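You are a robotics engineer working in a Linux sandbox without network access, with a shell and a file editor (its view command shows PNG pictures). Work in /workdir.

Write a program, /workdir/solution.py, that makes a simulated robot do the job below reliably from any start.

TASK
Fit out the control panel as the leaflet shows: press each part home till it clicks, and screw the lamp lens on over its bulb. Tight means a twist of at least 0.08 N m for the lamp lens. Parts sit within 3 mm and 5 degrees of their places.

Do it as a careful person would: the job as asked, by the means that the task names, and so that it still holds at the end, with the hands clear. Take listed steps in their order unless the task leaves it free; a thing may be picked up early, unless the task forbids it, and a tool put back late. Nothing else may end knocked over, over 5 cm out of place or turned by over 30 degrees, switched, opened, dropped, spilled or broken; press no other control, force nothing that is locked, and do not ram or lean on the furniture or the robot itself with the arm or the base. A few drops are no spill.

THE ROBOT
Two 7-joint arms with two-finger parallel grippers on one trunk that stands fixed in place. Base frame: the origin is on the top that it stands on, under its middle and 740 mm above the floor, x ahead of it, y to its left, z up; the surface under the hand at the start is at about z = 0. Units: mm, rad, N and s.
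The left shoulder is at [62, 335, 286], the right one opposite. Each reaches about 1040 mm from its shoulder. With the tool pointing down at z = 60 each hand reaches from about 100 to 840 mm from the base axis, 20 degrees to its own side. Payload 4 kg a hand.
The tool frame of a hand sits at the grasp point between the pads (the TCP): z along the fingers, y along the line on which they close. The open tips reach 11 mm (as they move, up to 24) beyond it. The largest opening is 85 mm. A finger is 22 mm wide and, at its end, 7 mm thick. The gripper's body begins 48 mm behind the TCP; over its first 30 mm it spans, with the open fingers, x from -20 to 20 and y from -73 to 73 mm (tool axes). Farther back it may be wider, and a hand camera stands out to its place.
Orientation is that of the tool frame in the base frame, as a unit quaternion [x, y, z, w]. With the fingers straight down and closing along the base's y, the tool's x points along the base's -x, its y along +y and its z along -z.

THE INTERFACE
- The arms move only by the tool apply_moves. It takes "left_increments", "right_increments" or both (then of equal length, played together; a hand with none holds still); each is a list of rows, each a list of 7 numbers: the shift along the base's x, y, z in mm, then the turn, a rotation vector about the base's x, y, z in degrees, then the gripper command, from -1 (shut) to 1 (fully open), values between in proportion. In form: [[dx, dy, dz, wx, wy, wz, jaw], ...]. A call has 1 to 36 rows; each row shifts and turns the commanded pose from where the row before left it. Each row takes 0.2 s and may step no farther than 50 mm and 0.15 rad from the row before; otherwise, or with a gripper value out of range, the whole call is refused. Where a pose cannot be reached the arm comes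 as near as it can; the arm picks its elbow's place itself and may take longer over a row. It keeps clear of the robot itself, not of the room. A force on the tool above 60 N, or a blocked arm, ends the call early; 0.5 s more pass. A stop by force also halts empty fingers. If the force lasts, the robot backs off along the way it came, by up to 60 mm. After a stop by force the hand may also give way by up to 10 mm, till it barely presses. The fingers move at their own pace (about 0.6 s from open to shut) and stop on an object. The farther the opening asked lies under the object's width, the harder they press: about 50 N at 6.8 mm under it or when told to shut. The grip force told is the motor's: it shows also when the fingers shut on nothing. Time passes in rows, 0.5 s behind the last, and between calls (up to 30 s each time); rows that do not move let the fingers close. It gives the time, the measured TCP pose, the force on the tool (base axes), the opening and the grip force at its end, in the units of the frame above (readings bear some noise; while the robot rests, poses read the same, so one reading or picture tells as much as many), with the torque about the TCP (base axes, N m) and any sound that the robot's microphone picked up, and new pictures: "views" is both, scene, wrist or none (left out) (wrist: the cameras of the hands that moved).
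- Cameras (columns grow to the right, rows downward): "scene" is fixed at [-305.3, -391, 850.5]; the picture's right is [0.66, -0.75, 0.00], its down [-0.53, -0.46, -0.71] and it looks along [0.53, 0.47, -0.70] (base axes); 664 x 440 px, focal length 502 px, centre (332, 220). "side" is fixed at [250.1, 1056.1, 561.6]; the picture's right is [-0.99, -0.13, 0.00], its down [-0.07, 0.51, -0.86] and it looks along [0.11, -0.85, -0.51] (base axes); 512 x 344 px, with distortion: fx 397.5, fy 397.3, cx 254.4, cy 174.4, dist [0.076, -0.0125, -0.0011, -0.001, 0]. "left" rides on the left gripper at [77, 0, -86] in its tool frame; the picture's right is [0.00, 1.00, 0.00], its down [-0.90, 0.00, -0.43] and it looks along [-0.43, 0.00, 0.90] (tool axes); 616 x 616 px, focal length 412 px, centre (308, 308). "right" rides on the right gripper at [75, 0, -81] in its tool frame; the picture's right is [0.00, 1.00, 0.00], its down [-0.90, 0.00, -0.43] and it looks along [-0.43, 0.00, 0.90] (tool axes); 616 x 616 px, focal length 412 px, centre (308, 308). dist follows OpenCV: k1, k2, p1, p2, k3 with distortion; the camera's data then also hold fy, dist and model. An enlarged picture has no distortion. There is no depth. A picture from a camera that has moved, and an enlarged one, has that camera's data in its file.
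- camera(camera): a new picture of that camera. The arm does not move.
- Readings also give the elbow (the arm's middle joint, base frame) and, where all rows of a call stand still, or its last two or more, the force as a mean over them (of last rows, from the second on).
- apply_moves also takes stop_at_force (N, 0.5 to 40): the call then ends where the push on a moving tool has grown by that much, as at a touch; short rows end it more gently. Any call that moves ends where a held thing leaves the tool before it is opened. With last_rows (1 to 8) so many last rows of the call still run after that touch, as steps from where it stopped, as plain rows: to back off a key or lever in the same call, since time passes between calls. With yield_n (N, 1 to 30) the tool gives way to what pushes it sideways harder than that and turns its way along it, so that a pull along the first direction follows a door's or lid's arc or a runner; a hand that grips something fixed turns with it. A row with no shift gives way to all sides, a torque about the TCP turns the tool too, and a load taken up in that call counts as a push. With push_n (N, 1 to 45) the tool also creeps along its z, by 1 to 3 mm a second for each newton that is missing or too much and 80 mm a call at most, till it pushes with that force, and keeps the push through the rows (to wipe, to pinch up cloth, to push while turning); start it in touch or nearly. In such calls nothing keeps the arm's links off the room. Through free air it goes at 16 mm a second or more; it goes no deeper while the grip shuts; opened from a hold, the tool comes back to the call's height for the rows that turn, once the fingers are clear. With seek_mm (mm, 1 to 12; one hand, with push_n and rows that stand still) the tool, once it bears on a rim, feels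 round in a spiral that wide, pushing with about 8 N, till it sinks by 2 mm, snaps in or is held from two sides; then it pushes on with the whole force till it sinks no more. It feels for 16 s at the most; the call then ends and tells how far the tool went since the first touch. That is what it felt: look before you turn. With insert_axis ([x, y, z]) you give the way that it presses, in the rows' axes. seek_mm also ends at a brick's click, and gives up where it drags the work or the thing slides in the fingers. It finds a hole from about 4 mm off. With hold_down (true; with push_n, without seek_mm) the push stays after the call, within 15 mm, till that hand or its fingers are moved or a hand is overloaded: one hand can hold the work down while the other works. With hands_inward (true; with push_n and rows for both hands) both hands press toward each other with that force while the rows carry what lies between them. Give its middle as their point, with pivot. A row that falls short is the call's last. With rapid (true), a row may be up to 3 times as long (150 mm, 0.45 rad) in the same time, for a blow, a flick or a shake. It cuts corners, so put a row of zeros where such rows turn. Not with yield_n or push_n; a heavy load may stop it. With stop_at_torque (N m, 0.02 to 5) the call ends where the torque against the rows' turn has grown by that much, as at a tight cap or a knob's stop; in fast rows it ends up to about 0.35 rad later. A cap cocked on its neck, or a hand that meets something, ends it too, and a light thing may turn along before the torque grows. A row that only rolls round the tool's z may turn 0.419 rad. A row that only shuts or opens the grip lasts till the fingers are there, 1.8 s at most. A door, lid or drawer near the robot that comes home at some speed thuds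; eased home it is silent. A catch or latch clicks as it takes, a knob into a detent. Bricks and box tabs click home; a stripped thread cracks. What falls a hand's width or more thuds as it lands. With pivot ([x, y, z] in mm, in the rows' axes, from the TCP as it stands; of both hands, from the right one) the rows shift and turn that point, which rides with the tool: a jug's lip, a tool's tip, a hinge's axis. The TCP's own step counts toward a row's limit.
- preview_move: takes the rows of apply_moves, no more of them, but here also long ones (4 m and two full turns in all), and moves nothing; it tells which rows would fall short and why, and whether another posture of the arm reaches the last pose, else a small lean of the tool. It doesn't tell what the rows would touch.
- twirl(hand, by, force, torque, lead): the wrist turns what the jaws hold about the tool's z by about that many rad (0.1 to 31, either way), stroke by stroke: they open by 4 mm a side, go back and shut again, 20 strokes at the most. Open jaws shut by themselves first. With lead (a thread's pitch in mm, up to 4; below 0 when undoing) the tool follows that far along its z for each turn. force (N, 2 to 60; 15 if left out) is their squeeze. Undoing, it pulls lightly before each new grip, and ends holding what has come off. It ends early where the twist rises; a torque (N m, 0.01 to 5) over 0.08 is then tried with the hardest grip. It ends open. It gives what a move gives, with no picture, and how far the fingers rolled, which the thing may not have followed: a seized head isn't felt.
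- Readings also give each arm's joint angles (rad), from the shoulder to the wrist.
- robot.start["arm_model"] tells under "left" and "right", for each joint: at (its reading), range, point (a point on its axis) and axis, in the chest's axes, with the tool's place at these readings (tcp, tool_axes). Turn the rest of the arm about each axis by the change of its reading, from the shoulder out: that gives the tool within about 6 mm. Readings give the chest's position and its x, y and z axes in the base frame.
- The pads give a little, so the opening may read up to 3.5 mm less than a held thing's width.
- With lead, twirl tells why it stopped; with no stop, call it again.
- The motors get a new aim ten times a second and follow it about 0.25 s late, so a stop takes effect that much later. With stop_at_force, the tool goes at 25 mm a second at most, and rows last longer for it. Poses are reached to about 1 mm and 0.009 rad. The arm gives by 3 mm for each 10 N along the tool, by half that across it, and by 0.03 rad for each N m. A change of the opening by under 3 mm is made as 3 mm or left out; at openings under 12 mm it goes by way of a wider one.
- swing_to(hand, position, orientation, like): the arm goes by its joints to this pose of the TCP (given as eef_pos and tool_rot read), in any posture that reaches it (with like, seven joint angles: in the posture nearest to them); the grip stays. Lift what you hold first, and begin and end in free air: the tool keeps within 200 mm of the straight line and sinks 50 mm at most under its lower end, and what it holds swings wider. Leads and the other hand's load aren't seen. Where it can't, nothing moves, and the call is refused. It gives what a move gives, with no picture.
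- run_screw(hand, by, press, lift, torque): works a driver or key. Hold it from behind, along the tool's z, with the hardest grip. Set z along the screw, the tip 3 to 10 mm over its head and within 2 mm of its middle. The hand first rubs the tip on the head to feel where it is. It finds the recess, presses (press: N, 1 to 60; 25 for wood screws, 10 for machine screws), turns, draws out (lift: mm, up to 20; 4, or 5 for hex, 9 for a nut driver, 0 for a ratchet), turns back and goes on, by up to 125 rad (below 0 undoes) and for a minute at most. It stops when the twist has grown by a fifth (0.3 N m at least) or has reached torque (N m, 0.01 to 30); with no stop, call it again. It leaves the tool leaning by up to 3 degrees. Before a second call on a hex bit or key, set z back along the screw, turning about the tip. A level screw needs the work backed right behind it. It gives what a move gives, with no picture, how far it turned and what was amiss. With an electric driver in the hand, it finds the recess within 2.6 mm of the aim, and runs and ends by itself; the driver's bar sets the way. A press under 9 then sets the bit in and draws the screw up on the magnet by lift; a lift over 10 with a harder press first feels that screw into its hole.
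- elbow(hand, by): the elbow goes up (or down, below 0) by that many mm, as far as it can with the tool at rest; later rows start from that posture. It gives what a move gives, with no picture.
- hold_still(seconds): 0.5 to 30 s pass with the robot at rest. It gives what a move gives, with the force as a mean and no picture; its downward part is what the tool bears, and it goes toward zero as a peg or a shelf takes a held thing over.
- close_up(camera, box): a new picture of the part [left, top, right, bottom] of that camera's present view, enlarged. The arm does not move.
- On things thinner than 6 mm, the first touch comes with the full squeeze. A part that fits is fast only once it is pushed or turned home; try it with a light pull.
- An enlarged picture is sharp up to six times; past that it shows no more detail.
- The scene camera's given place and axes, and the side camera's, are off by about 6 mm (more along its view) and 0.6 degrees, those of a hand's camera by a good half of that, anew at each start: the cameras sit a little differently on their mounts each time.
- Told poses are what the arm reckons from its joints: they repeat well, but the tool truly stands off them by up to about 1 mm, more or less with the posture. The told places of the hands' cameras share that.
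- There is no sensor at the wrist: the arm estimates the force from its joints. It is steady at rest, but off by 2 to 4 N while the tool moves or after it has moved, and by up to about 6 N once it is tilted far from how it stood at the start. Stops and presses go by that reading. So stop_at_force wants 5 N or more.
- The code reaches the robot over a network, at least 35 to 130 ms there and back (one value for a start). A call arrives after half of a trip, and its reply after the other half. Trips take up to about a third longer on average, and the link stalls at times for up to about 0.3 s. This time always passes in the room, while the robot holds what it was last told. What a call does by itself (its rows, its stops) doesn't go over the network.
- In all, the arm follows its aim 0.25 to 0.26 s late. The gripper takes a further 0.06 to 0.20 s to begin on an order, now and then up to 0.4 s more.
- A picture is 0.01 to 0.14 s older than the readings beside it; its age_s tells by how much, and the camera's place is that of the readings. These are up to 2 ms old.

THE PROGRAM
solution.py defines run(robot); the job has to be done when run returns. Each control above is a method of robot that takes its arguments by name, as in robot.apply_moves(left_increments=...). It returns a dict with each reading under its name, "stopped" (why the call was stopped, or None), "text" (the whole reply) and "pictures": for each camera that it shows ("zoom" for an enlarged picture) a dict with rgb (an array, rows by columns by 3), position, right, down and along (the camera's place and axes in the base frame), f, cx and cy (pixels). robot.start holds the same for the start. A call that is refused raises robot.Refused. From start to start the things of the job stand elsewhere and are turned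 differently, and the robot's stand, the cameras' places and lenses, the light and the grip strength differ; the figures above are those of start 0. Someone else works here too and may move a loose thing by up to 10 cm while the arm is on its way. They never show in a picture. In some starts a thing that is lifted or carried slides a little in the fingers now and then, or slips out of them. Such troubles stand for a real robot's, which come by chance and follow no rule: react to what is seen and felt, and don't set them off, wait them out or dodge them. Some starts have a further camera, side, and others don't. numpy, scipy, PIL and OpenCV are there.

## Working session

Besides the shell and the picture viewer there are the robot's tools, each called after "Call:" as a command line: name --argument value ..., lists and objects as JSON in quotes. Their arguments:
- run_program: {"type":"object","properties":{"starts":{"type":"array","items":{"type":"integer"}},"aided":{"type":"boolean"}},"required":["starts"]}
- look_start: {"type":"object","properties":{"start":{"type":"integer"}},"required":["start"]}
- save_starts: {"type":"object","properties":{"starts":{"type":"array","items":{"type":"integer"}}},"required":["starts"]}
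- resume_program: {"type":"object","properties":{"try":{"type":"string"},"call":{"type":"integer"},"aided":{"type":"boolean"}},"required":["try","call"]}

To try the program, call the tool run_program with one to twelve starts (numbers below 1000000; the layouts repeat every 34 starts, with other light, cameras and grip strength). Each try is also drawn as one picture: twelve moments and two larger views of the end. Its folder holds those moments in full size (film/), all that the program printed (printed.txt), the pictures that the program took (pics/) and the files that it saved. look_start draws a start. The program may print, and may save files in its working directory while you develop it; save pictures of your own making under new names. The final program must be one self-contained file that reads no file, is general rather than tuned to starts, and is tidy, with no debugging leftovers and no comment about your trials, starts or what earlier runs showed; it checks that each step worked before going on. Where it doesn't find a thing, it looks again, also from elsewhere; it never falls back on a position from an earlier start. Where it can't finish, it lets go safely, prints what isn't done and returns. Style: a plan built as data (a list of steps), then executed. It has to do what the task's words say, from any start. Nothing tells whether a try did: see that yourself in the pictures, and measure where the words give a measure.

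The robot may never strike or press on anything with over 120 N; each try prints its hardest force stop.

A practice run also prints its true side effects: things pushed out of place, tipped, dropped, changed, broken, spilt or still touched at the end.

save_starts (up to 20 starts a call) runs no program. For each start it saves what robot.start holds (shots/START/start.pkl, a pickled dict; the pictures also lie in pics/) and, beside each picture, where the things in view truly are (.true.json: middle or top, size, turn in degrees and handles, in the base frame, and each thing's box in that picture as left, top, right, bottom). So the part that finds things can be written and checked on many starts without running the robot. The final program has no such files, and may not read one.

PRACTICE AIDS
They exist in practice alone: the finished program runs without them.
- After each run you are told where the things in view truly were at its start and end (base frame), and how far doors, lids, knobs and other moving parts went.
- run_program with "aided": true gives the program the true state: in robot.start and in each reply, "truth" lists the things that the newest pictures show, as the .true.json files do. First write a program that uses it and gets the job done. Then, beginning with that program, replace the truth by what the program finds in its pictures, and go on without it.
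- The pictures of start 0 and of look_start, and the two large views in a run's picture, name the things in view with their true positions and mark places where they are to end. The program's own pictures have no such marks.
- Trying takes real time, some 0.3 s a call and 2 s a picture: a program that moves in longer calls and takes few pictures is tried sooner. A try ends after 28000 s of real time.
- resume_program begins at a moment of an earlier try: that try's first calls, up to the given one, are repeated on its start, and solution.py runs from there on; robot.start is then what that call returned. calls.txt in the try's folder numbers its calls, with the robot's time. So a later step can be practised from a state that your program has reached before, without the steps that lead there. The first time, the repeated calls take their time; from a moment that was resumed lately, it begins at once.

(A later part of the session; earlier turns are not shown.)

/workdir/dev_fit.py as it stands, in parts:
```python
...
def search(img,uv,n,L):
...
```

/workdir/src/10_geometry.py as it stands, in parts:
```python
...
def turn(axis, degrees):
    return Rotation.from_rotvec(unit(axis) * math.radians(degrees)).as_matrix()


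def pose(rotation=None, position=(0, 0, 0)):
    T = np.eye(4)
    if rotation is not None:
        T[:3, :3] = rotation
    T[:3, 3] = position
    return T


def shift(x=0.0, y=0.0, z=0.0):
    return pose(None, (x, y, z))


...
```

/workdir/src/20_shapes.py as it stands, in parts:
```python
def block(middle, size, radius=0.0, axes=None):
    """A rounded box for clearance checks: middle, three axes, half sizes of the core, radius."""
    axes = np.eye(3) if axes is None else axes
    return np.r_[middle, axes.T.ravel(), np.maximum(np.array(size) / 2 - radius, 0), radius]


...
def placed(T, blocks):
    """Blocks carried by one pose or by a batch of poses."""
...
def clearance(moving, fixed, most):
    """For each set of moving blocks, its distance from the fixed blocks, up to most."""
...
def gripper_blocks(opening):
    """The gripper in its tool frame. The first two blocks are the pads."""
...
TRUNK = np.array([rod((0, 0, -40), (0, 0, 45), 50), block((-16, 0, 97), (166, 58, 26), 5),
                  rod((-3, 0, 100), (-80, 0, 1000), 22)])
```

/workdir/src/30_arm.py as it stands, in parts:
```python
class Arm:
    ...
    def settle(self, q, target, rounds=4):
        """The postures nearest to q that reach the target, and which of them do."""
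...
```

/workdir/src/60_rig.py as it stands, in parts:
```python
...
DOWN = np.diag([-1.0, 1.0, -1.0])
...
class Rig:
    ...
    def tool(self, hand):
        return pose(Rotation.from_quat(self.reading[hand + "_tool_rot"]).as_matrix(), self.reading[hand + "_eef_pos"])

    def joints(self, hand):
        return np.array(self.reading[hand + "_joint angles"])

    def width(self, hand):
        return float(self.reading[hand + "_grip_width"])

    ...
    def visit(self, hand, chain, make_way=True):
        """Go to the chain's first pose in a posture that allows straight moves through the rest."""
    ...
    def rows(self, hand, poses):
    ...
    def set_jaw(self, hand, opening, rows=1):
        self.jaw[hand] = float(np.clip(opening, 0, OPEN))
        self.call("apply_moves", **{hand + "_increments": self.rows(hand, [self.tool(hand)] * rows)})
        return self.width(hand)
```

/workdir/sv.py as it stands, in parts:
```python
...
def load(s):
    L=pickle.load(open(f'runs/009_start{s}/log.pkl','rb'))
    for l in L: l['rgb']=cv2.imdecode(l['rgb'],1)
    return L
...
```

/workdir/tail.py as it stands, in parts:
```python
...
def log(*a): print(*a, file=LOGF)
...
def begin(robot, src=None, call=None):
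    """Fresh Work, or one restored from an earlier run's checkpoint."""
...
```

```bash
cd /workdir && cat tail.py exp1.py exp2.py devlib.py lib.py ov.py mk.sh; grep -a "twirl\|TEXT" runs/013_start0/log.txt | cut -c1-260
```

```text
# ---- dev tail ----
import pickle, time, traceback, os
np.set_printoptions(legacy="1.25", precision=2, suppress=True, linewidth=220)
LOGF = open('log.txt', 'w', buffering=1)
T0 = time.process_time()
def log(*a): print(*a, file=LOGF)
_call = Rig.call
NCALL = [0]
def call(self, control, **k):
    try: r = _call(self, control, **k)
    except Trouble as e:
        log('  REFUSED', control, k.get('hand'), np.array(k.get('like', 0)), [self.joints(h) for h in HANDS], str(e)[-60:]); raise
    NCALL[0] += 1
    if WORK: pickle.dump((state_of(WORK[0].bench), self.jaw, self.load), open(f'ck/{NCALL[0]}.pkl', 'wb'))
    if control != 'hold_still':
        h = k.get('hand') or ('left' if 'left_increments' in k else 'right')
        rows = np.array(k.get(h + '_increments', np.zeros((0, 7))))
        extra = {a: b for a, b in k.items() if 'increments' not in a and a not in ('hand', 'like', 'position', 'orientation')}
        want = ''
        if len(rows): want = f'd{rows[:, :3].sum(0).round(1)} n{len(rows)} jaw{(rows[-1, 6] + 1) * 42.6:.0f}'
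        log(f"  [{NCALL[0]} {r['clock']:.0f}s] {control} {h} {want} {extra or ''} -> {self.tool(h)[:3, 3].round(1)} F{self.force(h).round(0)} w{self.width(h):.1f}/{r[h + '_finger_force']:.0f} {(r['stopped'] or '')[:90]} {[(a, r[a]) for a in r if a not in self.robot.start and a != 'truth' and 'allow a turn' not in a and 'mean force' not in a and 'stopped' not in a] or ''}")
        if control == 'twirl': log('     TEXT', ' | '.join(l for l in r['text'].split('\n') if not l.startswith(('left_', 'right_', 'chest', 'clock'))))
    return r
Rig.call = call
NV = [0]
_look = Eyes.look
def look(self, hand, spot=None, radius=0.0):
    v = _look(self, hand, spot, radius); NCALL[0] += 1; NV[0] += 1; v.number = NV[0]
    c = v.sharp
    pickle.dump(dict(rgb=cv2.imencode('.png', c.rgb)[1], told=v.told, f=c.f, centre=c.centre, hand=hand, distance=v.f / v.scale, robot=self.rig.own_blocks(), tools={h: self.rig.tool(h) for h in HANDS}, state=state_of(self.bench), spot=spot), open(f'v{NV[0]:03d}.pkl', 'wb'))
    log(f'  view {NV[0]} {hand} {None if spot is None else spot.round()}')
    return v
Eyes.look = look
def state_of(b):
    return dict(panel=b.panel and b.panel.pose, mounts=b.mounts, casts=b.casts, furniture=[(f.kind, f.pose) for f in b.furniture], parts=[(p.kind, p.pose, p.seat, p.hand, p.grip) for p in b.parts])
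def overlay(view, items):
    im = view.sharp.rgb.copy()
    for model, T in items:
        p, _ = outline(model, T, view); uv = view.sharp.project(apply(T, p))[0]
        for q in uv: cv2.circle(im, (int(q[0] * 8), int(q[1] * 8)), 7, (255, 0, 255), -1, cv2.LINE_AA, 3)
    return im
_inspect = Work.inspect
def inspect(self, part, views, *a, **k):
    old = part.pose; t = _inspect(self, part, views, *a, **k)
    log(f'  inspect {part.kind} views {[v.number for v in views]} trust {t:.2f} middle {part.middle.round(1)} moved {(part.middle - apply(old, part.model.middle)).round(1)} axis {angle_between(old[:3, 2], part.pose[:3, 2]):.1f} turned {turn_between(old, tidied(part.kind, part.pose, old)):.1f} up {part.pose[2, :3]}')
    for v in views: cv2.imwrite(f'o{v.number:03d}.jpg', overlay(v, [(part.model, part.pose)])[..., ::-1])
    return t
Work.inspect = inspect
_fit = fit
def fit(model, start, views, *a, **k):
    T, share = _fit(model, start, views, *a, **k)
    if AIMING:
        c = AIMING[0][:3, 3] if model.radius > 60 else apply(start, model.middle)
        d = T @ inverse(start)
        log(f'   fit r{model.radius:.0f} share {share:.2f} d {apply(d, c) - c} rot {np.degrees(step_of(d)[3:])}')
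        AIMING.append((model, T)); cv2.imwrite(f'o{views[0].number:03d}.jpg', overlay(views[0], AIMING[1:])[..., ::-1])
    return T, share
AIMING = []
_aim = Work.aim
def aim(self, part, seat):
    AIMING[:] = [seat]; g = part.grip['pose'].copy(); t = self.rig.tool(part.hand)
    try: r = _aim(self, part, seat)
    finally: AIMING.clear()
    log(f'  aim {part.kind}: in hand {apply(inverse(part.grip["pose"]), part.model.middle)} was {apply(inverse(g), part.model.middle)} target {r[:3, 3]} turn {np.degrees(step_of(r @ inverse(t))[3:])}')
    return r
Work.aim = aim

WORK = []
os.makedirs('ck', exist_ok=True)
def begin(robot, src=None, call=None):
    """Fresh Work, or one restored from an earlier run's checkpoint."""
    if src:
        now = robot.start; robot.start = pickle.load(open(f'/workdir/runs/{src}/start.pkl', 'rb'))
    pickle.dump(dict(robot.start), open('start.pkl', 'wb'))
    w = Work(robot); b = w.bench; WORK.append(w)
    if src:
        st, w.rig.jaw, w.rig.load = pickle.load(open(f'/workdir/runs/{src}/ck/{call}.pkl', 'rb')); w.rig.reading = now; NCALL[0] = call
        b.panel = Thing('panel', b.panel_model, st['panel']); b.mounts = st['mounts']; b.casts = st['casts']
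        b.furniture = [Thing(k, Model(so, 500), t) for (k, t), so in zip(st['furniture'], (leaflet_solids(), holder_solids(140), holder_solids(124)))]
        for k, T, seat, hand, grip in st['parts']:
            p = Thing(k, b.models[k], T); p.seat, p.hand, p.grip = seat, hand, grip; b.parts.append(p)
    return w
def run(robot):
    w = begin(robot); b = w.bench
    w.eyes.survey()
    log(b.panel.pose[:3, 3], [(p.kind, p.middle.round(), round(p.trust, 2)) for p in b.parts])
    for kind in SEATS:
        for n in range(len(SEATS[kind])):
            try:
                part = next(p for p in b.parts if p.kind == kind and p.seat is None)
                part.seat = n; seat = b.seat(kind, n); log('=====', kind, n, time.process_time())
                while (way := w.pick_up(part, seat)) == 'shift': w.put_down(part)
                log('way', way, part.hand, part.grip['width'], part.grip['merit'])
                if way == 'pass': w.pass_over(part, seat)
                w.insert(part, seat)
            except Exception as e:
                log(traceback.format_exc()); print(kind, n, repr(e))
                if any(p.hand for p in b.parts): return
def run(robot):
    w = begin(robot, '012_start0', 398); rig = w.rig
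    log(rig.arms['left'].limits.T, rig.arms['right'].limits.T)
    for k in range(3):
        r = rig.call('twirl', hand='right', by=12, force=15, torque=0.13, lead=1.5)
        log(r['text'][-600:])
    rig.jaw['right'] = 50
    rig.glide('right', raised(rig.tool('right'), 60))
    r = robot.preview_move(right_increments=[[-100, 30, -90, 0, 0, 0, 0.2], [-50, 0, 0, 0, 0, 0, 0.2]])
    log({k: v for k, v in r.items()})
    r = robot.preview_move(right_increments=[[0, -30, 0, 0, 0, 0, 0.2]])
    log({k: v for k, v in r.items()})
exec(open('/workdir/lib.py').read())
def restore_state(B,st):
    B.panel=Thing('panel',B.panel_model,st['panel']) if st['panel'] is not None else None;B.mounts=dict(st['mounts']);B.casts=dict(st['casts']);B.parts=[]
    B.furniture=[Thing(k,Model(so,500),t) for (k,t),so in zip(st['furniture'],(leaflet_solids(),holder_solids(140),holder_solids(124)))]
    for k,T,seat,hand,grip in st['parts']:
        p=Thing(k,B.models[k],T);p.seat,p.hand,p.grip=seat,hand,grip;B.parts.append(p)
def load_view(run,n):
    d=pickle.load(open(f'/workdir/runs/{run}/v{n:03d}.pkl','rb'));T=d['told']
    v=View(dict(rgb=cv2.imdecode(d['rgb'],1),right=T[:3,0],down=T[:3,1],along=T[:3,2],position=T[:3,3],f=d['f'],cx=d['centre'][0]+.5,cy=d['centre'][1]+.5),d['hand'],d['distance'])
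    v.robot=screens(d['robot']);v.d=d;v.number=n;return v
import glob,pickle,time,sys
for _f in sorted(glob.glob('/workdir/src/*.py')): exec(compile(open(_f).read(),_f,'exec'))
np.set_printoptions(legacy="1.25",precision=2,suppress=True,linewidth=200)
def overlay(view,items,scale=1,crop=None,size=None):
    im=cv2.resize(view.sharp.rgb,None,fx=scale,fy=scale,interpolation=cv2.INTER_CUBIC)
    for model,T in items:
        p,_=outline(model,T,view);uv=(view.sharp.project(apply(T,p))[0]+.5)*scale-.5
        for q in uv: cv2.circle(im,(int(q[0]*8),int(q[1]*8)),6,(255,0,255),-1,cv2.LINE_AA,3)
    if crop is not None:
        uv,d=view.sharp.project(np.array(crop[0]));r=crop[1]*view.sharp.f/d*scale;c=(uv+.5)*scale
        im=cv2.resize(cv2.getRectSubPix(im,(int(2*r),int(2*r)),tuple(map(float,c))),(size,size),interpolation=cv2.INTER_AREA)
    elif size: im=cv2.resize(im,(size,size),interpolation=cv2.INTER_AREA)
    return im
def sheet(ims,cols,name='a'):
    ims=list(ims)
    while len(ims)%cols: ims.append(0*ims[0])
    cv2.imwrite(f'/workdir/pics/{name}.png',np.vstack([np.hstack(ims[k:k+cols]) for k in range(0,len(ims),cols)])[...,::-1])
import cv2,numpy as np,sys,os,pickle
run=sys.argv[1];ims=[]
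for n in map(int,sys.argv[2:]):
    f=f'/workdir/runs/{run}/o{n:03d}.jpg'
    im=cv2.imread(f) if os.path.exists(f) else cv2.imdecode(pickle.load(open(f'/workdir/runs/{run}/v{n:03d}.pkl','rb'))['rgb'],1)[...,::-1]
    im=cv2.resize(im,(400,400),interpolation=cv2.INTER_AREA);cv2.putText(im,str(n),(5,20),0,.6,(0,255,255),2);ims.append(im)
c=min(4,len(ims))
while len(ims)%c: ims.append(0*ims[0])
cv2.imwrite('/workdir/pics/a.png',np.vstack([np.hstack(ims[k:k+c]) for k in range(0,len(ims),c)]))
#!/bin/bash
# mk.sh [extra files]: build solution.py
cd /workdir; python3 - "$@" <<'P'
import glob,sys
open('solution.py','w').write('\n\n'.join(open(f).read().strip('\n')+'\n' for f in sorted(glob.glob('src/*.py'))+sys.argv[1:]))
P
python3 -m py_compile solution.py; wc -l solution.py
  [399 787s] twirl right  {'by': 12, 'force': 15, 'torque': 0.13, 'lead': 1.5} -> [244.1 302.   61.8] F[ 1.  1. -0.] w43.2/0 the twist at the wrist rose to the torque asked for [('fingers rolled', 1.222), ('strokes', 3)]
     TEXT fingers rolled: 1.222 | strokes: 3 | stopped: the twist at the wrist rose to the torque asked for
  [400 798s] twirl right  {'by': 12, 'force': 15, 'torque': 0.13, 'lead': 1.5} -> [244.1 302.   61.8] F[ 1.  0. -1.] w42.5/0 the twist at the wrist rose to the torque asked for [('fingers rolled', 0.035), ('strokes', 2)]
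     TEXT fingers rolled: 0.035 | strokes: 2 | stopped: the twist at the wrist rose to the torque asked for
  [401 810s] twirl right  {'by': 12, 'force': 15, 'torque': 0.13, 'lead': 1.5} -> [244.3 302.   61.7] F[0. 1. 1.] w43.2/0 the twist at the wrist rose to the torque asked for [('fingers rolled', 0.017), ('strokes', 2)]
     TEXT fingers rolled: 0.017 | strokes: 2 | stopped: the twist at the wrist rose to the torque asked for
```

```bash
cd /workdir && ls runs runs/013_start0 | head -60; head -c 1500 runs/013_start0/log.txt; echo; cat runs/013_start0/printed.txt | head -30 | cut -c1-400; python3 - <<'P'
import json,glob
f=sorted(glob.glob('/workdir/shots/0/pics/*scene*.true.json'))[0]
d=json.load(open(f))
print(type(d))
for t in (d if isinstance(d,list) else d.get('things',d)): print(t)
P
```

```text
runs:
002_start1
004_start0
005_start0
006_start0
007_start0
008_start0
009_start0
009_start1
009_start12
009_start14
009_start16
009_start18
009_start24
009_start28
009_start5
009_start6
009_start7
009_start9
010_start0
011_start0
012_start0
012_start28
012_start5
013_start0

runs/013_start0:
calls.txt
ck
film
film.png
log.txt
printed.txt
solution.py
start.pkl
[[-3.05 -2.2  -3.05  0.03 -3.05 -2.04 -3.05]
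 [ 3.05  2.2   3.05  2.53  3.05  2.04  3.05]] [[-3.05 -2.2  -3.05  0.03 -3.05 -2.04 -3.05]
 [ 3.05  2.2   3.05  2.53  3.05  2.04  3.05]]
  [399 787s] twirl right  {'by': 12, 'force': 15, 'torque': 0.13, 'lead': 1.5} -> [244.1 302.   61.8] F[ 1.  1. -0.] w43.2/0 the twist at the wrist rose to the torque asked for [('fingers rolled', 1.222), ('strokes', 3)]
     TEXT fingers rolled: 1.222 | strokes: 3 | stopped: the twist at the wrist rose to the torque asked for
6, -1.422, 2.007, -2.731, -0.888, 1.365]
left_elbow: [160.9, 716.0, 420.0]
right_eef_pos: [244.1, 302.0, 61.8]
right_tool_rot: [1.0, -0.028, 0.006, 0.001]
right_force: [1.3, 1.4, -0.2]
right_mean force: [1.31, 1.49, -0.17]
right_ft_torque: [-0.09, 0.3, -0.13]
right_grip_width: 43.2
right_finger_force: 0.0
right_joint angles: [1.332, 1.059, 0.11, 0.904, -0.089, 1.18, -1.3]
right_elbow: [152.1, 25.9, 491.0]
chest position: [0.0, 0.0, 285.9]
chest axes: [[1.0, 0.0, 0.0], [0.0, 1.0, 0.0], [0.0, 0.0, 1.0]]
fingers rolled: 1.222
strokes: 3
stopped: the twist at the wrist rose to the torque asked for
  [400 798s] twirl right  {'by': 12, 'force': 15, 'torque': 0.13, 'lead': 1.5} -> [244.1 302.   61.8] F[ 1.  0. -1.] w42.5/0 the twist at the wrist rose to the torque asked for [('fingers rolled', 0.035), ('strokes', 2)]
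     TEXT fingers rolled: 0.035 | strokes: 2 | stopped: the twist at the wrist rose to the torque asked for
422, 2.007, -2.731, -0.888, 1.365]
left_elbow: [160.9, 716.
<class 'dict'>
{'name': 'porcelain fuse', 'centre': [413.0, 554.0, 12.0], 'size': [24.0, 54.0, 39.0], 'yaw': 123.0, 'tilt': 100, 'foot_top_z': [-3.0, 27.0], 'box': [240, 137, 257, 154]}
{'name': 'porcelain fuse', 'centre': [343.0, 365.0, 12.0], 'size': [24.0, 54.0, 39.0], 'yaw': -103.0, 'tilt': 100, 'foot_top_z': [-3.0, 27.0], 'box': [267, 178, 289, 196]}
{'name': 'porcelain fuse', 'centre': [103.0, 153.0, 12.0], 'size': [24.0, 54.0, 39.0], 'yaw': -21.0, 'tilt': 100, 'foot_top_z': [-3.0, 27.0], 'box': [255, 273, 278, 298]}
{'name': 'link plug', 'centre': [453.0, 594.0, 7.0], 'size': [38.0, 14.0, 28.0], 'yaw': 174.0, 'tilt': 90, 'foot_top_z': [0.0, 14.0], 'box': [242, 129, 257, 139]}
{'name': 'link plug', 'centre': [216.0, 383.0, 7.0], 'size': [38.0, 14.0, 28.0], 'yaw': -153.0, 'tilt': 90, 'foot_top_z': [0.0, 14.0], 'box': [227, 202, 243, 218]}
{'name': 'blue relay', 'centre': [169.0, 120.0, 11.0], 'size': [22.0, 28.0, 44.0], 'yaw': -109.0, 'tilt': 90, 'foot_top_z': [0.0, 22.0], 'box': [290, 266, 310, 288]}
{'name': 'blue relay', 'centre': [163.0, -100.0, 11.0], 'size': [22.0, 28.0, 44.0], 'yaw': 33.0, 'tilt': 90, 'foot_top_z': [0.0, 22.0], 'box': [370, 323, 386, 348]}
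{'name': 'blue relay', 'centre': [140.0, 7.0, 11.0], 'size': [22.0, 28.0, 44.0], 'yaw': -145.0, 'tilt': 90, 'foot_top_z': [0.0, 22.0], 'box': [321, 302, 336, 326]}
{'name': 'brake timer', 'centre': [461.0, 53.0, 29.0], 'size': [44.0, 44.0, 59.0], 'yaw': -4.0, 'tilt': 60, 'foot_top_z': [-5.0, 63.0], 'box': [390, 198, 420, 228]}
{'name': 'pilot bulb', 'centre': [317.0, -9.0, 7.0], 'size': [14.0, 14.0, 24.0], 'yaw': -18.0, 'tilt': 90, 'foot_top_z': [0.0, 14.0], 'box': [383, 264, 393, 272]}
{'name': 'lamp lens', 'centre': [494.0, 404.0, 15.0], 'size': [29.0, 29.0, 35.0], 'yaw': -157.0, 'tilt': 90, 'foot_top_z': [0.0, 29.0], 'box': [301, 145, 314, 160]}
{'name': 'green button head', 'centre': [209.0, -39.0, 8.0], 'size': [27.0, 27.0, 16.0], 'yaw': 46.0, 'tilt': 0, 'foot_top_z': [0.0, 17.0], 'box': [362, 298, 375, 313]}
{'name': 'black button head', 'centre': [111.0, -223.0, 8.0], 'size': [27.0, 27.0, 16.0], 'yaw': -9.0, 'tilt': 0, 'foot_top_z': [0.0, 17.0], 'box': [407, 387, 423, 405]}
{'name': 'red button head', 'centre': [301.0, -313.0, 12.0], 'size': [40.0, 40.0, 24.0], 'yaw': -109.0, 'tilt': 0, 'foot_top_z': [0.0, 25.0]}
{'name': 'fuse holder', 'centre': [285.0, 490.0, 9.0], 'size': [160.0, 140.0, 18.0], 'yaw': -90.0, 'tilt': 0, 'foot_top_z': [0.0, 18.0], 'box': [202, 151, 270, 207]}
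{'name': 'leaflet', 'centre': [581.0, 143.0, 133.0], 'size': [420.0, 193.0, 265.0], 'yaw': -90.0, 'tilt': 0, 'foot_top_z': [0.0, 265.0], 'box': [319, 64, 493, 240]}
```

```bash
cd /workdir && grep -a -v "swing_to" runs/012_start0/log.txt | sed -n 20,175p | cut -c1-230
```

```text
  view 10 left None
  view 11 left None
  [39 76s] apply_moves left d[299.9 -20.1  -0.1] n8 jaw85  -> [445.4 608.4 384.5] F[-1. -0.  1.] w85.1/0  
  view 12 left None
  [42 80s] apply_moves left d[-145.6  -12.2    0.2] n9 jaw85  -> [299.2 595.5 384.7] F[1. 0. 1.] w85.1/0  
  view 13 left None
  view 14 left None
  [51 98s] apply_moves left d[-337.1  -48.5   -0. ] n9 jaw85  -> [146.5  30.1 385.6] F[0. 0. 1.] w85.1/0  
  view 15 left None
  view 16 right None
  [57 108s] apply_moves right d[297.3  10.7   0.4] n8 jaw85  -> [ 447.2 -251.3  390. ] F[ 0. -0.  0.] w85.1/0  
  view 17 right None
  [60 112s] apply_moves right d[-147.2   11.1   -1.1] n9 jaw85  -> [ 300.1 -240.7  388.6] F[ 2. -0. -1.] w85.1/0  
  view 18 right None
[320.93 178.92  -0.16] [('red button', array([ 302., -313.,   14.]), 1.54), ('green button', array([210., -41.,   7.]), 1.43), ('lens', array([496., 403.,  14.]), 1.41), ('link plug', array([455., 597.,   7.]), 1.37), ('link plug'
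===== link plug 0 32.825278157
  [63 139s] apply_moves left d[ 307.9  571.4 -289.5] n18 jaw85  -> [455.6 600.4  95.1] F[-1. -0.  1.] w85.1/0  
  view 19 left [455. 597.   7.]
  inspect link plug views [19] trust 1.45 middle [453.7 596.5   6.2] moved [-1.1 -0.  -0.4] axis 2.5 turned 2.5 up [ 1.   -0.01 -0.04]
  [66 141s] apply_moves left d[-0.9 -2.9  0.5] n1 jaw85  -> [454.8 598.5  96.6] F[-0.  1. -0.] w85.1/0  
  [67 142s] apply_moves left d[0. 0. 0.] n1 jaw54  -> [454.8 598.4  96.6] F[-0.  1. -0.] w54.4/0  
  [68 144s] apply_moves left d[ -0.8  -2.2 -45.5] n2 jaw54  -> [453.5 595.   50.3] F[-1.  1.  1.] w54.4/0  
  [69 145s] apply_moves left d[  0.3   0.2 -24.1] n5 jaw54 {'stop_at_force': 10} -> [454.5 595.9  26.6] F[-0.  0.  2.] w54.4/0  
  [70 147s] apply_moves left d[0. 0. 0.] n1 jaw0  -> [454.2 595.7  26.5] F[-0. -0.  3.] w38.0/50  
  [71 148s] apply_moves left d[ 0.3  2.1 69.6] n2 jaw0  -> [454.6 597.3  96.5] F[-0.  1. -1.] w38.0/50  
way pass left 38.0 0.5545794895318107
  [74 162s] apply_moves right d[ 100.4  470.4 -231.4] n14 jaw85  -> [401.5 229.7 157.6] F[ 1. -0. -0.] w85.1/0  
  [75 162s] apply_moves right d[0. 0. 0.] n1 jaw85  -> [400.7 229.8 157.8] F[ 0.  0. -1.] w85.1/0  
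  view 20 left [400. 285. 102.]
  view 21 right [400. 285. 102.]
  inspect link plug views [20, 21] trust 1.08 middle [400.5 283.5 102.5] moved [-0.  -1.1  0.5] axis 1.4 turned 1.5 up [0.69 0.   0.73]
  [80 168s] apply_moves right d[ -0.4  20.7 -20.6] n1 jaw23  -> [400.4 249.9 136.9] F[1. 1. 0.] w22.9/0  
  [81 170s] apply_moves right d[  0.   21.2 -21.3] n7 jaw23 {'stop_at_force': 10} -> [401.1 271.6 115.4] F[ 0. -0.  0.] w22.9/0  
  [82 171s] apply_moves right d[0. 0. 0.] n1 jaw0  -> [401.  271.7 115.6] F[-0.  2.  0.] w14.0/50  
  [83 172s] apply_moves left d[0. 0. 0.] n1 jaw47  -> [400.1 299.6 114.6] F[-2.  0.  1.] w46.8/0  
  [84 173s] apply_moves left d[-0.1 49.7 49.3] n2 jaw47  -> [400.  349.7 164.8] F[-2.  0.  1.] w46.8/0  
  [85 177s] apply_moves right d[ -12.2 -139.3    4.3] n14 jaw0  -> [388.5 130.8 120.8] F[ 0.  2. -1.] w14.0/50  
  [86 178s] apply_moves right d[ -0.    0.8 -49. ] n2 jaw0  -> [388.5 132.2  71.2] F[ 0. -0. -0.] w14.0/50  
  view 22 right [389. 131.  39.]
   fit r22 share 0.71 d [ 0.31 -0.75 -0.73] rot [ 0.98  0.28 -0.07]
   fit r22 share 0.71 d [ 0.31 -0.76 -0.73] rot [ 0.97  0.28 -0.06]
   fit r210 share 0.89 d [ 0.49  0.48 -0.89] rot [-0.1  -0.01 -0.04]
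  aim link plug: in hand [-1.02  1.46 18.04] was [-0.61  0.46 17.61] target [387.88 132.84  50.55] turn [-1.15 -0.21  0.15]
  [89 180s] apply_moves right d[ 0.1  0.9 -9.6] n1 jaw0  -> [388.  132.   61.7] F[ 0. -0. -1.] w14.0/50  
  [90 182s] apply_moves right d[ -0.1   0.8 -14.2] n8 jaw0 {'stop_at_force': 14} -> [387.8 134.   57. ] F[-2.  2. -0.] w14.0/50 stopped in row 8 (right hand): the force on the tool changed by as much as was asked; the  
  [91 183s] apply_moves right d[0. 0. 0.] n1 jaw0 {'push_n': 45, 'insert_axis': [0, 0, -1]} -> [387.7 134.1  57. ] F[-4. -1. 10.] w14.0/50  
  [92 185s] apply_moves right d[0. 0. 0.] n1 jaw24  -> [387.7 134.   56.8] F[-1.  1. -0.] w23.6/0  
  [93 186s] apply_moves right d[ 0.2 -1.2 62.5] n2 jaw24  -> [388.5 131.8 114.1] F[ 1.  0. -2.] w23.6/0  
===== link plug 1 34.875063438
  [94 191s] apply_moves right d[-160.1  228.4  -19.6] n21 jaw24  -> [229.1 360.3  94.5] F[ 0.  0. -0.] w23.6/0  
  view 23 right [215. 385.   5.]
  inspect link plug views [23] trust 1.43 middle [213.2 385.1   6.8] moved [-1.9 -0.2  1.3] axis 1.7 turned 1.7 up [ 1.   -0.    0.03]
  [97 193s] apply_moves right d[-0.5 -4.7 -0.6] n1 jaw24  -> [228.4 355.7  94.4] F[ 0.  1. -0.] w23.6/0  
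  [98 194s] apply_moves right d[0. 0. 0.] n1 jaw54  -> [228.5 355.6  94.5] F[ 0.  1. -0.] w53.6/0  
  [99 195s] apply_moves right d[ -6.3  11.8 -43.1] n2 jaw54  -> [222.2 367.6  50.8] F[0. 0. 1.] w53.6/0  
  [100 197s] apply_moves right d[ -3.3   6.3 -23.3] n5 jaw54 {'stop_at_force': 10} -> [218.4 374.   27.5] F[ 1. -1.  1.] w53.6/0  
  [101 199s] apply_moves right d[0. 0. 0.] n1 jaw0  -> [218.5 374.   27.3] F[ 1. -1.  1.] w38.0/50  
  [102 200s] apply_moves right d[  9.8 -18.2  67.1] n2 jaw0  -> [228.8 356.   94.8] F[-1.  0. -0.] w38.0/49  
way pass right 38.0 0.31891946300925467
  [106 212s] apply_moves left d[0. 0. 0.] n1 jaw85  -> [260.7 383.5 153. ] F[-0.  1.  0.] w85.1/0  
  view 24 right [260. 322. 105.]
  view 25 left [260. 322. 105.]
  inspect link plug views [24, 25] trust 1.04 middle [260.7 322.4 105.5] moved [ 0.3  0.4 -0. ] axis 2.4 turned 2.4 up [ 0.81 -0.01  0.58]
  [111 216s] apply_moves left d[  0.7 -22.1 -19.6] n1 jaw23  -> [261.3 361.2 134. ] F[-2.  2.  2.] w22.3/0  
  [112 218s] apply_moves left d[ -0.4 -24.2 -18. ] n7 jaw23 {'stop_at_force': 10} -> [260.8 337.6 115.5] F[-1.  2.  1.] w22.3/0  
  [113 219s] apply_moves left d[0. 0. 0.] n1 jaw0  -> [260.2 336.5 115.7] F[-1.  0.  2.] w14.0/50  
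  [114 220s] apply_moves right d[0. 0. 0.] n1 jaw47  -> [260.1 300.  114.9] F[ 1.  1. -0.] w46.8/0  
  [115 221s] apply_moves right d[ -0.3 -55.6  42.3] n2 jaw47  -> [259.8 244.4 157.4] F[ 0.  1. -1.] w46.8/0  
  [120 231s] apply_moves left d[  0.4  -0.1 -47.2] n2 jaw0  -> [389.4  62.   72.1] F[-1.  1.  2.] w14.0/50  
  view 26 left [389.  61.  39.]
   fit r22 share 0.88 d [0.18 0.38 0.55] rot [ 0.61  0.26 -0.3 ]
   fit r22 share 0.88 d [0.19 0.38 0.56] rot [ 0.61  0.26 -0.24]
   fit r210 share 0.84 d [-0.15  0.22 -0.06] rot [-0.08 -0.02  0.04]
  aim link plug: in hand [-0.42  0.32 16.83] was [-0.81  0.15 17.38] target [388.46  61.77  50.25] turn [-0.95 -0.39  0.58]
  [123 233s] apply_moves left d[ -0.9  -0.2 -11.1] n1 jaw0  -> [388.3  62.   61.1] F[-0.  1.  2.] w14.0/50  
  [124 235s] apply_moves left d[  0.2  -0.2 -13.9] n7 jaw0 {'stop_at_force': 14} -> [388.   62.7  56. ] F[-0.  0.  2.] w14.0/50 stopped in row 7 (left hand): the force on the tool changed by as much as was asked; the c 
  [125 236s] apply_moves left d[0. 0. 0.] n1 jaw0 {'push_n': 45, 'insert_axis': [0, 0, -1]} -> [388.1  62.6  56. ] F[-3.  5. 16.] w14.0/50  
  [126 238s] apply_moves left d[0. 0. 0.] n1 jaw24  -> [388.   62.7  55.9] F[-0. -0.  2.] w23.6/0  
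  [127 239s] apply_moves left d[ 0.5 -0.9 63.1] n2 jaw24  -> [389.1  60.9 113.8] F[-0.  0.  1.] w23.6/0  
===== fuse 0 36.90778707
  view 27 left [411. 558.  10.]
  inspect fuse views [27] trust 1.37 middle [409.5 557.7  10.8] moved [-1.2 -0.5  0.3] axis 2.5 turned 2.5 up [-0.    0.98 -0.18]
  [134 250s] apply_moves left d[-2.4  2.5 -1. ] n1 jaw24  -> [410.2 557.5  93.3] F[-0.  1.  1.] w23.6/0  
  [135 252s] apply_moves left d[0. 0. 0.] n1 jaw70  -> [410.2 557.4  93. ] F[-0.  1.  1.] w70.4/0  
  [136 253s] apply_moves left d[  3.5  -6.5 -44.3] n2 jaw70  -> [413.7 550.1  48.1] F[0. 2. 2.] w70.4/0  
  [137 254s] apply_moves left d[  2.5  -2.9 -24. ] n5 jaw70 {'stop_at_force': 10} -> [415.9 547.5  24.5] F[-0.  2.  2.] w70.4/0  
  [138 256s] apply_moves left d[0. 0. 0.] n1 jaw0  -> [415.9 547.6  24.9] F[-1.  2.  1.] w54.0/50  
  [139 257s] apply_moves left d[-6.5  9.8 68.1] n2 jaw0  -> [408.9 557.8  93.1] F[-1.  0. -1.] w54.0/50  
way pass left 54.0 0.6546531968814576
  [144 272s] apply_moves right d[145.1 -24.2  21.3] n13 jaw47  -> [406.1 219.6 178.1] F[-0.  1.  0.] w46.8/0  
  [145 273s] apply_moves right d[0. 0. 0.] n1 jaw85  -> [405.5 219.2 177.9] F[ 0.  1. -0.] w85.1/0  
  view 28 left [403. 282. 117.]
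  view 29 right [403. 282. 117.]
  inspect fuse views [28, 29] trust 1.15 middle [404.2 281.5 116.5] moved [ 0.6 -0.8  0.1] axis 0.7 turned 0.8 up [-0.18  0.7   0.69]
  [150 277s] apply_moves right d[  0.1  22.2 -20.1] n1 jaw26  -> [405.4 241.5 157.5] F[ 1. -0. -0.] w25.9/0  
  [151 279s] apply_moves right d[  0.1  20.8 -21.3] n6 jaw26 {'stop_at_force': 10} -> [405.7 263.  136. ] F[-0. -1.  1.] w25.9/0  
  [152 280s] apply_moves right d[0. 0. 0.] n1 jaw0  -> [405.7 262.9 136.5] F[0. 1. 0.] w18.0/50  
  [153 281s] apply_moves left d[0. 0. 0.] n1 jaw63  -> [400.  299.7 114.8] F[-0. -1.  2.] w62.8/0  
  [154 282s] apply_moves left d[-0.1 49.9 49.2] n2 jaw63  -> [399.2 350.1 164.3] F[-0.  0.  0.] w62.8/0  
  [155 285s] apply_moves left d[-69.2 209.9 175.7] n8 jaw63  -> [330.6 560.2 340.6] F[0. 0. 1.] w62.8/0  
  [156 287s] apply_moves right d[-22.4  41.9   1.1] n7 jaw0  -> [383.3 304.8 138.2] F[ 0. -0. -0.] w18.0/50  
  [157 288s] apply_moves right d[ -0.1  -0.2 -49.2] n2 jaw0  -> [382.9 304.5  88.6] F[-1.  1. -1.] w18.0/50  
  view 30 right [389. 304.  44.]
   fit r33 share 0.74 d [ 0.13 -0.45 -1.01] rot [ 0.13 -0.2   0.3 ]
   fit r33 share 0.74 d [ 0.29 -0.79 -0.67] rot [ 0.02 -0.24 -0.33]
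   fit r210 share 0.82 d [-0.55 -0.39 -0.53] rot [-0.05  0.03  0.01]
  aim fuse: in hand [-1.81  0.73 27.92] was [-1.47  0.57 27.28] target [382.96 304.51  66.7 ] turn [-0.24 -0.04  0.15]
  [160 290s] apply_moves right d[-0.2  0.3 -9.1] n1 jaw0  -> [382.9 304.6  79. ] F[-0.  0. -1.] w18.0/50  
  [161 293s] apply_moves right d[  0.1  -0.1 -15.3] n8 jaw0 {'stop_at_force': 14} -> [383.  304.9  72.1] F[0. 0. 2.] w18.0/50 stopped in row 8 (right hand): the force on the tool changed by as much as was asked; the  
  [162 294s] apply_moves right d[0. 0. 0.] n1 jaw0 {'push_n': 45, 'insert_axis': [0, 0, -1]} -> [383.  304.9  72.1] F[-2. -3.  9.] w18.0/50  
  [163 295s] apply_moves right d[0. 0. 0.] n1 jaw27  -> [383.  304.8  71.9] F[0. 0. 1.] w26.8/0  
  [164 296s] apply_moves right d[-0.  -0.3 65.3] n2 jaw27  -> [382.3 304.1 131.5] F[ 0. -0. -0.] w26.8/0  
===== fuse 1 39.791754974
  [165 303s] apply_moves right d[ -52.3 -864.1  208.5] n23 jaw27  -> [ 330.  -559.   340.5] F[-0. -0. -0.] w26.8/0  
  [166 305s] apply_moves left d[  13.5 -198.6 -246.3] n8 jaw63  -> [344.  360.7  94. ] F[-1.  2.  2.] w62.8/0  
  view 31 left [343. 359.  10.]
  inspect fuse views [31] trust 1.31 middle [343.1 359.   11. ] moved [-0.1  0.4  0.5] axis 2.0 turned 2.0 up [-0.    0.99 -0.17]
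  [169 308s] apply_moves left d[-0.9 -2.1 -0.8] n1 jaw63  -> [343.8 359.2  93.5] F[-1.  1.  1.] w62.8/0  
  [170 309s] apply_moves left d[0. 0. 0.] n1 jaw70  -> [343.8 359.2  93.6] F[-1.  2.  2.] w69.7/0  
  [171 310s] apply_moves left d[  1.2   7.6 -44.8] n2 jaw70  -> [344.8 366.6  48.3] F[-1.  0.  2.] w69.7/0  
  [172 312s] apply_moves left d[  1.1   4.5 -24.1] n5 jaw70 {'stop_at_force': 10} -> [344.9 371.1  24. ] F[0. 0. 1.] w69.7/0  
  [173 313s] apply_moves left d[0. 0. 0.] n1 jaw0  -> [345.7 371.5  24.1] F[-1.  1.  2.] w54.0/49  
  [174 314s] apply_moves left d[ -2.4 -12.2  69.1] n2 jaw0  -> [343.2 358.8  93.9] F[-1.  1. -0.] w54.0/50  
way pass left 54.0 0.6546531968814576
  [175 317s] apply_moves left d[ 56.8 -58.8  21.1] n8 jaw0  -> [399.9 300.5 114.2] F[-2.  1. -0.] w54.0/49  
  [176 323s] apply_moves right d[  70.1  782.3 -163.1] n21 jaw27  -> [398.6 222.8 176.4] F[ 0.  0. -1.] w26.8/0  
  [177 324s] apply_moves right d[0. 0. 0.] n1 jaw85  -> [398.7 222.4 176.6] F[ 1.  1. -0.] w85.1/0  
  view 32 left [400. 282. 117.]
  view 33 right [400. 282. 117.]
  inspect fuse views [32, 33] trust 1.11 middle [400.9 280.7 116.9] moved [ 0.3 -1.6 -0.4] axis 0.1 turned 0.2 up [0.   0.7  0.71]
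  [182 328s] apply_moves right d[  2.3  19.9 -21.1] n1 jaw26  -> [401.  242.6 155.1] F[ 0. -0. -0.] w25.6/0  
  [183 330s] apply_moves right d[ -0.1  20.9 -20.9] n6 jaw26 {'stop_at_force': 10} -> [401.3 263.3 134.7] F[ 0. -0. -0.] w25.6/0  
  [184 331s] apply_moves right d[0. 0. 0.] n1 jaw0  -> [401.4 263.7 135. ] F[0. 2. 0.] w18.0/50  
  [185 332s] apply_moves left d[0. 0. 0.] n1 jaw63  -> [400.9 300.9 115. ] F[-2.  0. -0.] w62.8/0  
  [186 333s] apply_moves left d[-0.8 48.4 48.5] n2 jaw63  -> [399.  348.8 163. ] F[-0.  1.  0.] w62.8/0  
  [187 336s] apply_moves right d[-11.8 -10.6   0.8] n7 jaw0  -> [389.2 252.8 135.2] F[0. 1. 0.] w18.0/50  
  [188 338s] apply_moves right d[  0.2  -0.1 -48.1] n2 jaw0  -> [390.2 254.3  87.8] F[1. 1. 0.] w18.0/49  
  view 34 right [389. 253.  44.]
   fit r33 share 0.54 d [ 0.49 -0.53 -0.25] rot [ 0.17 -0.32 -0.12]
   fit r33 share 0.51 d [ 0.36 -0.58 -0.43] rot [ 0.11 -0.14 -0.14]
   fit r210 share 0.74 d [-0.65 -0.41 -0.68] rot [ 0.03  0.04 -0.04]
  aim fuse: in hand [ 0.1   1.03 25.05] was [-0.39  0.7  24.8 ] target [388.4  252.68  64.18] turn [-0.54  0.26  0.17]
  [191 340s] apply_moves right d[ -1.8  -1.4 -11.1] n1 jaw0  -> [388.  252.4  76.5] F[2. 1. 2.] w18.0/50  
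  [192 342s] apply_moves right d[  0.4   0.3 -15.3] n8 jaw0 {'stop_at_force': 14} -> [389.6 252.8  69.7] F[ 1. -2. 13.] w18.0/50  
  [193 343s] apply_moves right d[0. 0. 0.] n1 jaw0 {'push_n': 45, 'insert_axis': [0, 0, -1]} -> [389.4 253.   65.9] F[-0. -4. 18.] w18.0/50  [('heard', 'snap')]
  [194 344s] apply_moves right d[0. 0. 0.] n1 jaw27  -> [389.3 252.8  65.5] F[2. 1. 1.] w26.8/0  
  [195 346s] apply_moves right d[-0.9 -0.1 69.2] n2 jaw27  -> [386.5 252.4 124.1] F[-1.  1.  0.] w26.8/0  
===== fuse 2 42.736067875
  [196 352s] apply_moves right d[-279.5 -101.5  -31. ] n22 jaw27  -> [107.9 151.2  92.8] F[2. 1. 0.] w26.8/0  
  view 35 right [109. 150.  11.]
  inspect fuse views [35] trust 1.20 middle [108.6 152.3  11.2] moved [-0.5  2.   0.3] axis 0.6 turned 0.6 up [-0.   -0.99 -0.16]
  [199 354s] apply_moves right d[0.1 2.  0.4] n1 jaw27  -> [107.9 152.6  93.3] F[0. 1. 0.] w26.8/0  
  [200 356s] apply_moves right d[0. 0. 0.] n1 jaw70  -> [107.9 152.6  93.8] F[ 0.  1. -0.] w70.4/0  
  [201 358s] apply_moves right d[ -7.3   2.8 -44.8] n2 jaw70  -> [101.2 156.1  49.7] F[-1. -1. -1.] w70.4/0  
  [202 360s] apply_moves right d[ -4.3   0.8 -25.4] n6 jaw70 {'stop_at_force': 10} -> [ 96.3 156.2  24.2] F[0. 0. 1.] w70.4/0  
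  [203 361s] apply_moves right d[0. 0. 0.] n1 jaw0  -> [ 96.6 156.3  24.6] F[0. 0. 1.] w54.0/50  
```

```bash
cd /workdir && cat tab.py; cat > t_hard.py <<'P'
import json,glob,numpy as np
for s in range(34):
    th={}
    for f in glob.glob(f'shots/{s}/pics/*.true.json'):
        d=json.load(open(f)); d=d if isinstance(d,list) else d['things']
        for t in d: th[(t['name'],tuple(t.get('centre',t.get('top',[0]))))]=t
    pan=[t for t in th.values() if 'panel' in t['name']]
    out=[]
    n=0
    for t in th.values():
        if not any(k in t['name'] for k in('porcelain','link plug','blue relay','brake timer','pilot bulb','lamp lens','button head')): continue
        c=np.array(t['centre']);n+=1
        d=min(np.hypot(*(c[:2]-b)) for b in([62,335],[62,-335]));dt=np.hypot(*c[:2])
        nm=t['name'].replace(' head','').replace('porcelain ','').replace('pilot ','').replace('lamp ','').replace('blue ','').replace('brake ','').replace('link ','').replace(' button','')
        if d<115: out.append(f'{nm}:col{d:.0f}')
        if dt<125: out.append(f'{nm}:trunk{dt:.0f}')
        if t['foot_top_z'][0]>1.5: out.append(f'{nm}:z{t["foot_top_z"][0]:.0f}/t{t["tilt"]}')
    print(s,n,' '.join(out))
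P
python3 t_hard.py; grep -a -A14 "aim lens" runs/012_start0/log.txt | cut -c1-220 | head -8
```

```text
import json,glob,pickle,sys
def things(s):
    out={}
    for f in glob.glob(f'shots/{s}/pics/*.true.json'):
        for t in json.load(open(f))['things']:
            out[(t['name'],tuple(t['centre']))]=t
    return list(out.values())
if __name__=='__main__':
  for s in list(range(36))+[68,69]:
    try: d=pickle.load(open(f'shots/{s}/start.pkl','rb'))
    except: continue
    T=things(s)
    print(s,len(T),list(d['pictures']),d['left_eef_pos'],d['right_eef_pos'],[round(x) for x in d['pictures']['scene']['position']])
    print('   ',' '.join(f"{t['name'].split()[-1][:3] if 'button' not in t['name'] else t['name'][:3]}({t['centre'][0]:.0f},{t['centre'][1]:.0f},{t['centre'][2]:.0f}|{t['tilt']}{'' if t['name'] not in ('leaflet','fuse holder') else ' y%d'%t['yaw']})" for t in T))
0 14 
1 14 bulb:z8/t90
2 14 relay:col100 timer:trunk101 black:col98
3 14 plug:col98 lens:col92
4 14 
5 14 fuse:trunk105 relay:z8/t90 green:col89
6 14 lens:trunk116 black:trunk106
7 14 relay:col88 bulb:z3/t90 red:col101
8 14 green:col100
9 14 fuse:col108 timer:col100 lens:col95
10 14 relay:z8/t7
11 14 fuse:z7/t0 green:col88
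12 14 relay:z8/t90 timer:z7/t0 bulb:col87 lens:col91
13 14 relay:z10/t0 timer:trunk120 red:trunk100
14 13 relay:z4/t90 red:col83
15 14 black:col84
16 14 relay:z3/t104 relay:col103
17 14 relay:col104
18 14 relay:trunk101 lens:col114
19 14 relay:z8/t90
20 14 
21 14 lens:col112
22 14 
23 14 red:trunk123
24 13 timer:col101
25 14 relay:z4/t89
26 14 lens:trunk94
27 14 green:col83
28 13 fuse:col103 lens:col95
29 14 green:trunk109
30 14 plug:z12/t90 relay:z8/t0
31 14 plug:z8/t90
32 14 fuse:trunk100 relay:z6/t9 timer:col114 black:col77 red:col111
33 14 
  aim lens: in hand [-0.8   0.99 16.89] was [-0.35  0.28 16.24] target [243.59 300.02  61.45] turn [ 0.02 -0.76  0.11]
  [396 691s] apply_moves right d[ -1.4   0.5 -10.2] n1 jaw0  -> [243.5 300.4  91.1] F[ 1.  0. -0.] w28.8/51  
  [397 694s] apply_moves right d[  0.1  -0.4 -32.6] n17 jaw0 {'stop_at_force': 8} -> [243.9 302.   65.9] F[ 2.  4. -3.] w28.8/49 stopped in row 14 (right hand): the force on the tool changed by as much as was asked; the 
  [398 760s] twirl right  {'by': 20, 'force': 15, 'torque': 0.13, 'lead': 2} -> [243.7 302.5  64.9] F[ 1.  1. -0.] w42.8/0  [('fingers rolled', 17.628), ('strokes', 6)]
     TEXT fingers rolled: 17.628 | strokes: 6
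  [399 761s] apply_moves right d[0. 0. 0.] n1 jaw39  -> [243.7 302.5  65. ] F[ 1.  1. -0.] w38.9/0  
  [400 763s] apply_moves right d[-0.1 -2.5 83.5] n10 jaw39  -> [242.7 301.4  89.7] F[ 1.  1. -1.] w38.9/0  [('right hand out of reach, approached as far as the arm can', 'row 4 (row 4: joint 7 at its end (1 is at the sho
===== green button 0 60.644972942
```

```bash
cd /workdir && cat > exp3.py <<'P'
def run(robot):
    import re
    w = begin(robot); rig = w.rig
    rig.room = lambda: np.array([block((350, 0, -100), (1600, 2800, 200)), block((700, 0, 140), (420, 1300, 290))])
    out = []
    for name, centre, azs, hand in (('col', rig.arms['left'].shoulder * [1, 1, 0], (-20, -70), 'right'), ('own', rig.arms['right'].shoulder * [1, 1, 0], (20,), 'right'), ('trunk', np.zeros(3), (0, 50), 'right')):
        for az, slant, yaw, op in itertools.product(azs, (0, 25, 45), (0, 90, 180), (85, 35)):
            if op == 35 and (yaw == 180 or slant == 45): continue
            d = turn(Z, az) @ X
            R = turn(np.cross(Z, d), slant) @ turn(Z, az + yaw) @ DOWN
            start = pose(R, centre + 230 * d + 95 * Z)
            try:
                rig.visit(hand, [start, shift(*(-60 * d)) @ start])
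            except Trouble as e:
                log('no', name, az, slant, yaw); continue
            if abs(rig.width(hand) - op) > 4: rig.set_jaw(hand, op)
            t = rig.tool(hand)
            poses = [shift(*(-k * 5 * d - 65 * Z)) @ t for k in range(36)]
            r = robot.preview_move(**{hand + '_increments': rig.rows(hand, poses)})
            m = re.search(r'\(row (\d+): ([^;]*);', r['text'])
            k = int(m.group(1)) - 1 if m else 35
            T = poses[k]; b = placed(T, gripper_blocks(op))
            q = rig.joints(hand)[None]
            for p in poses[:k + 1]: q, _ = rig.arms[hand].settle(q, p, 3)
            links = rig.links(hand, q)[0]
            fx = np.vstack([TRUNK, rig.columns])
            log('PROBE', name, az, slant, yaw, op, 'dist', round(np.linalg.norm((T[:3, 3] - centre)[:2])), m and m.group(2)[:40], 'hand', clearance(b, fx, 150).round(), 'which', np.argmin([clearance(x[None], fx, 150)[0] for x in b]), np.argmin([clearance(b, x[None], 150)[0] for x in fx]), 'links', clearance(links, fx[[0, 1, 2, 3, 5]], 150).round())
            out.append((name, T, op, q, r['text']))
    pickle.dump(out, open('probe.pkl', 'wb'))
P
./mk.sh tail.py exp3.py
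```

```text
1962 solution.py
```

Call:
run_program --starts '[22]' --aided true

```text
start 22: the program ran to its end; ended at 383 s after 202 calls; force stops 0; side effects: none; picture: runs/014_start22/film.png
truly, at the start (base frame, mm): porcelain fuse middle [372.0, 400.0, 15.0], turned 7.0 degrees; porcelain fuse middle [307.0, 274.0, 12.0], turned 96.0 degrees; porcelain fuse middle [344.0, 548.0, 12.0], turned 21.0 degrees; link plug middle [167.0, 261.0, 7.0], turned 97.0 degrees; link plug middle [157.0, 431.0, 7.0], turned 1.0 degrees; blue relay middle [446.0, -182.0, 11.0], turned 11.0 degrees; blue relay middle [144.0, -37.0, 11.0], turned -170.0 degrees; blue relay middle [413.0, -279.0, 11.0], turned -112.0 degrees; brake timer middle [346.0, -115.0, 22.0], turned -35.0 degrees; pilot bulb middle [142.0, -249.0, 7.0], turned -169.0 degrees; lamp lens middle [455.0, 475.0, 15.0], turned 72.0 degrees; green button head middle [246.0, -391.0, 8.0], turned -147.0 degrees; black button head middle [145.0, 26.0, 8.0], turned 11.0 degrees; red button head middle [527.0, -305.0, 12.0], turned -57.0 degrees; leaflet middle [612.0, 139.0, 133.0], turned -91.0 degrees; relay holder middle [330.0, -230.0, 9.0], turned -90.0 degrees
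truly, at the end (base frame, mm): porcelain fuse middle [372.0, 400.0, 15.0], turned 7.0 degrees; porcelain fuse middle [307.0, 274.0, 12.0], turned 96.0 degrees; porcelain fuse middle [344.0, 548.0, 12.0], turned 21.0 degrees; link plug middle [167.0, 261.0, 7.0], turned 97.0 degrees; link plug middle [157.0, 431.0, 7.0], turned 1.0 degrees; blue relay middle [446.0, -182.0, 11.0], turned 11.0 degrees; blue relay middle [144.0, -37.0, 11.0], turned -170.0 degrees; blue relay middle [413.0, -279.0, 11.0], turned -112.0 degrees; brake timer middle [346.0, -115.0, 22.0], turned -35.0 degrees; pilot bulb middle [142.0, -249.0, 7.0], turned -169.0 degrees; lamp lens middle [455.0, 475.0, 15.0], turned 72.0 degrees; green button head middle [246.0, -391.0, 8.0], turned -147.0 degrees; black button head middle [145.0, 26.0, 8.0], turned 11.0 degrees; red button head middle [527.0, -305.0, 12.0], turned -57.0 degrees; fuse holder middle [285.0, 390.0, 9.0], turned -90.0 degrees
```

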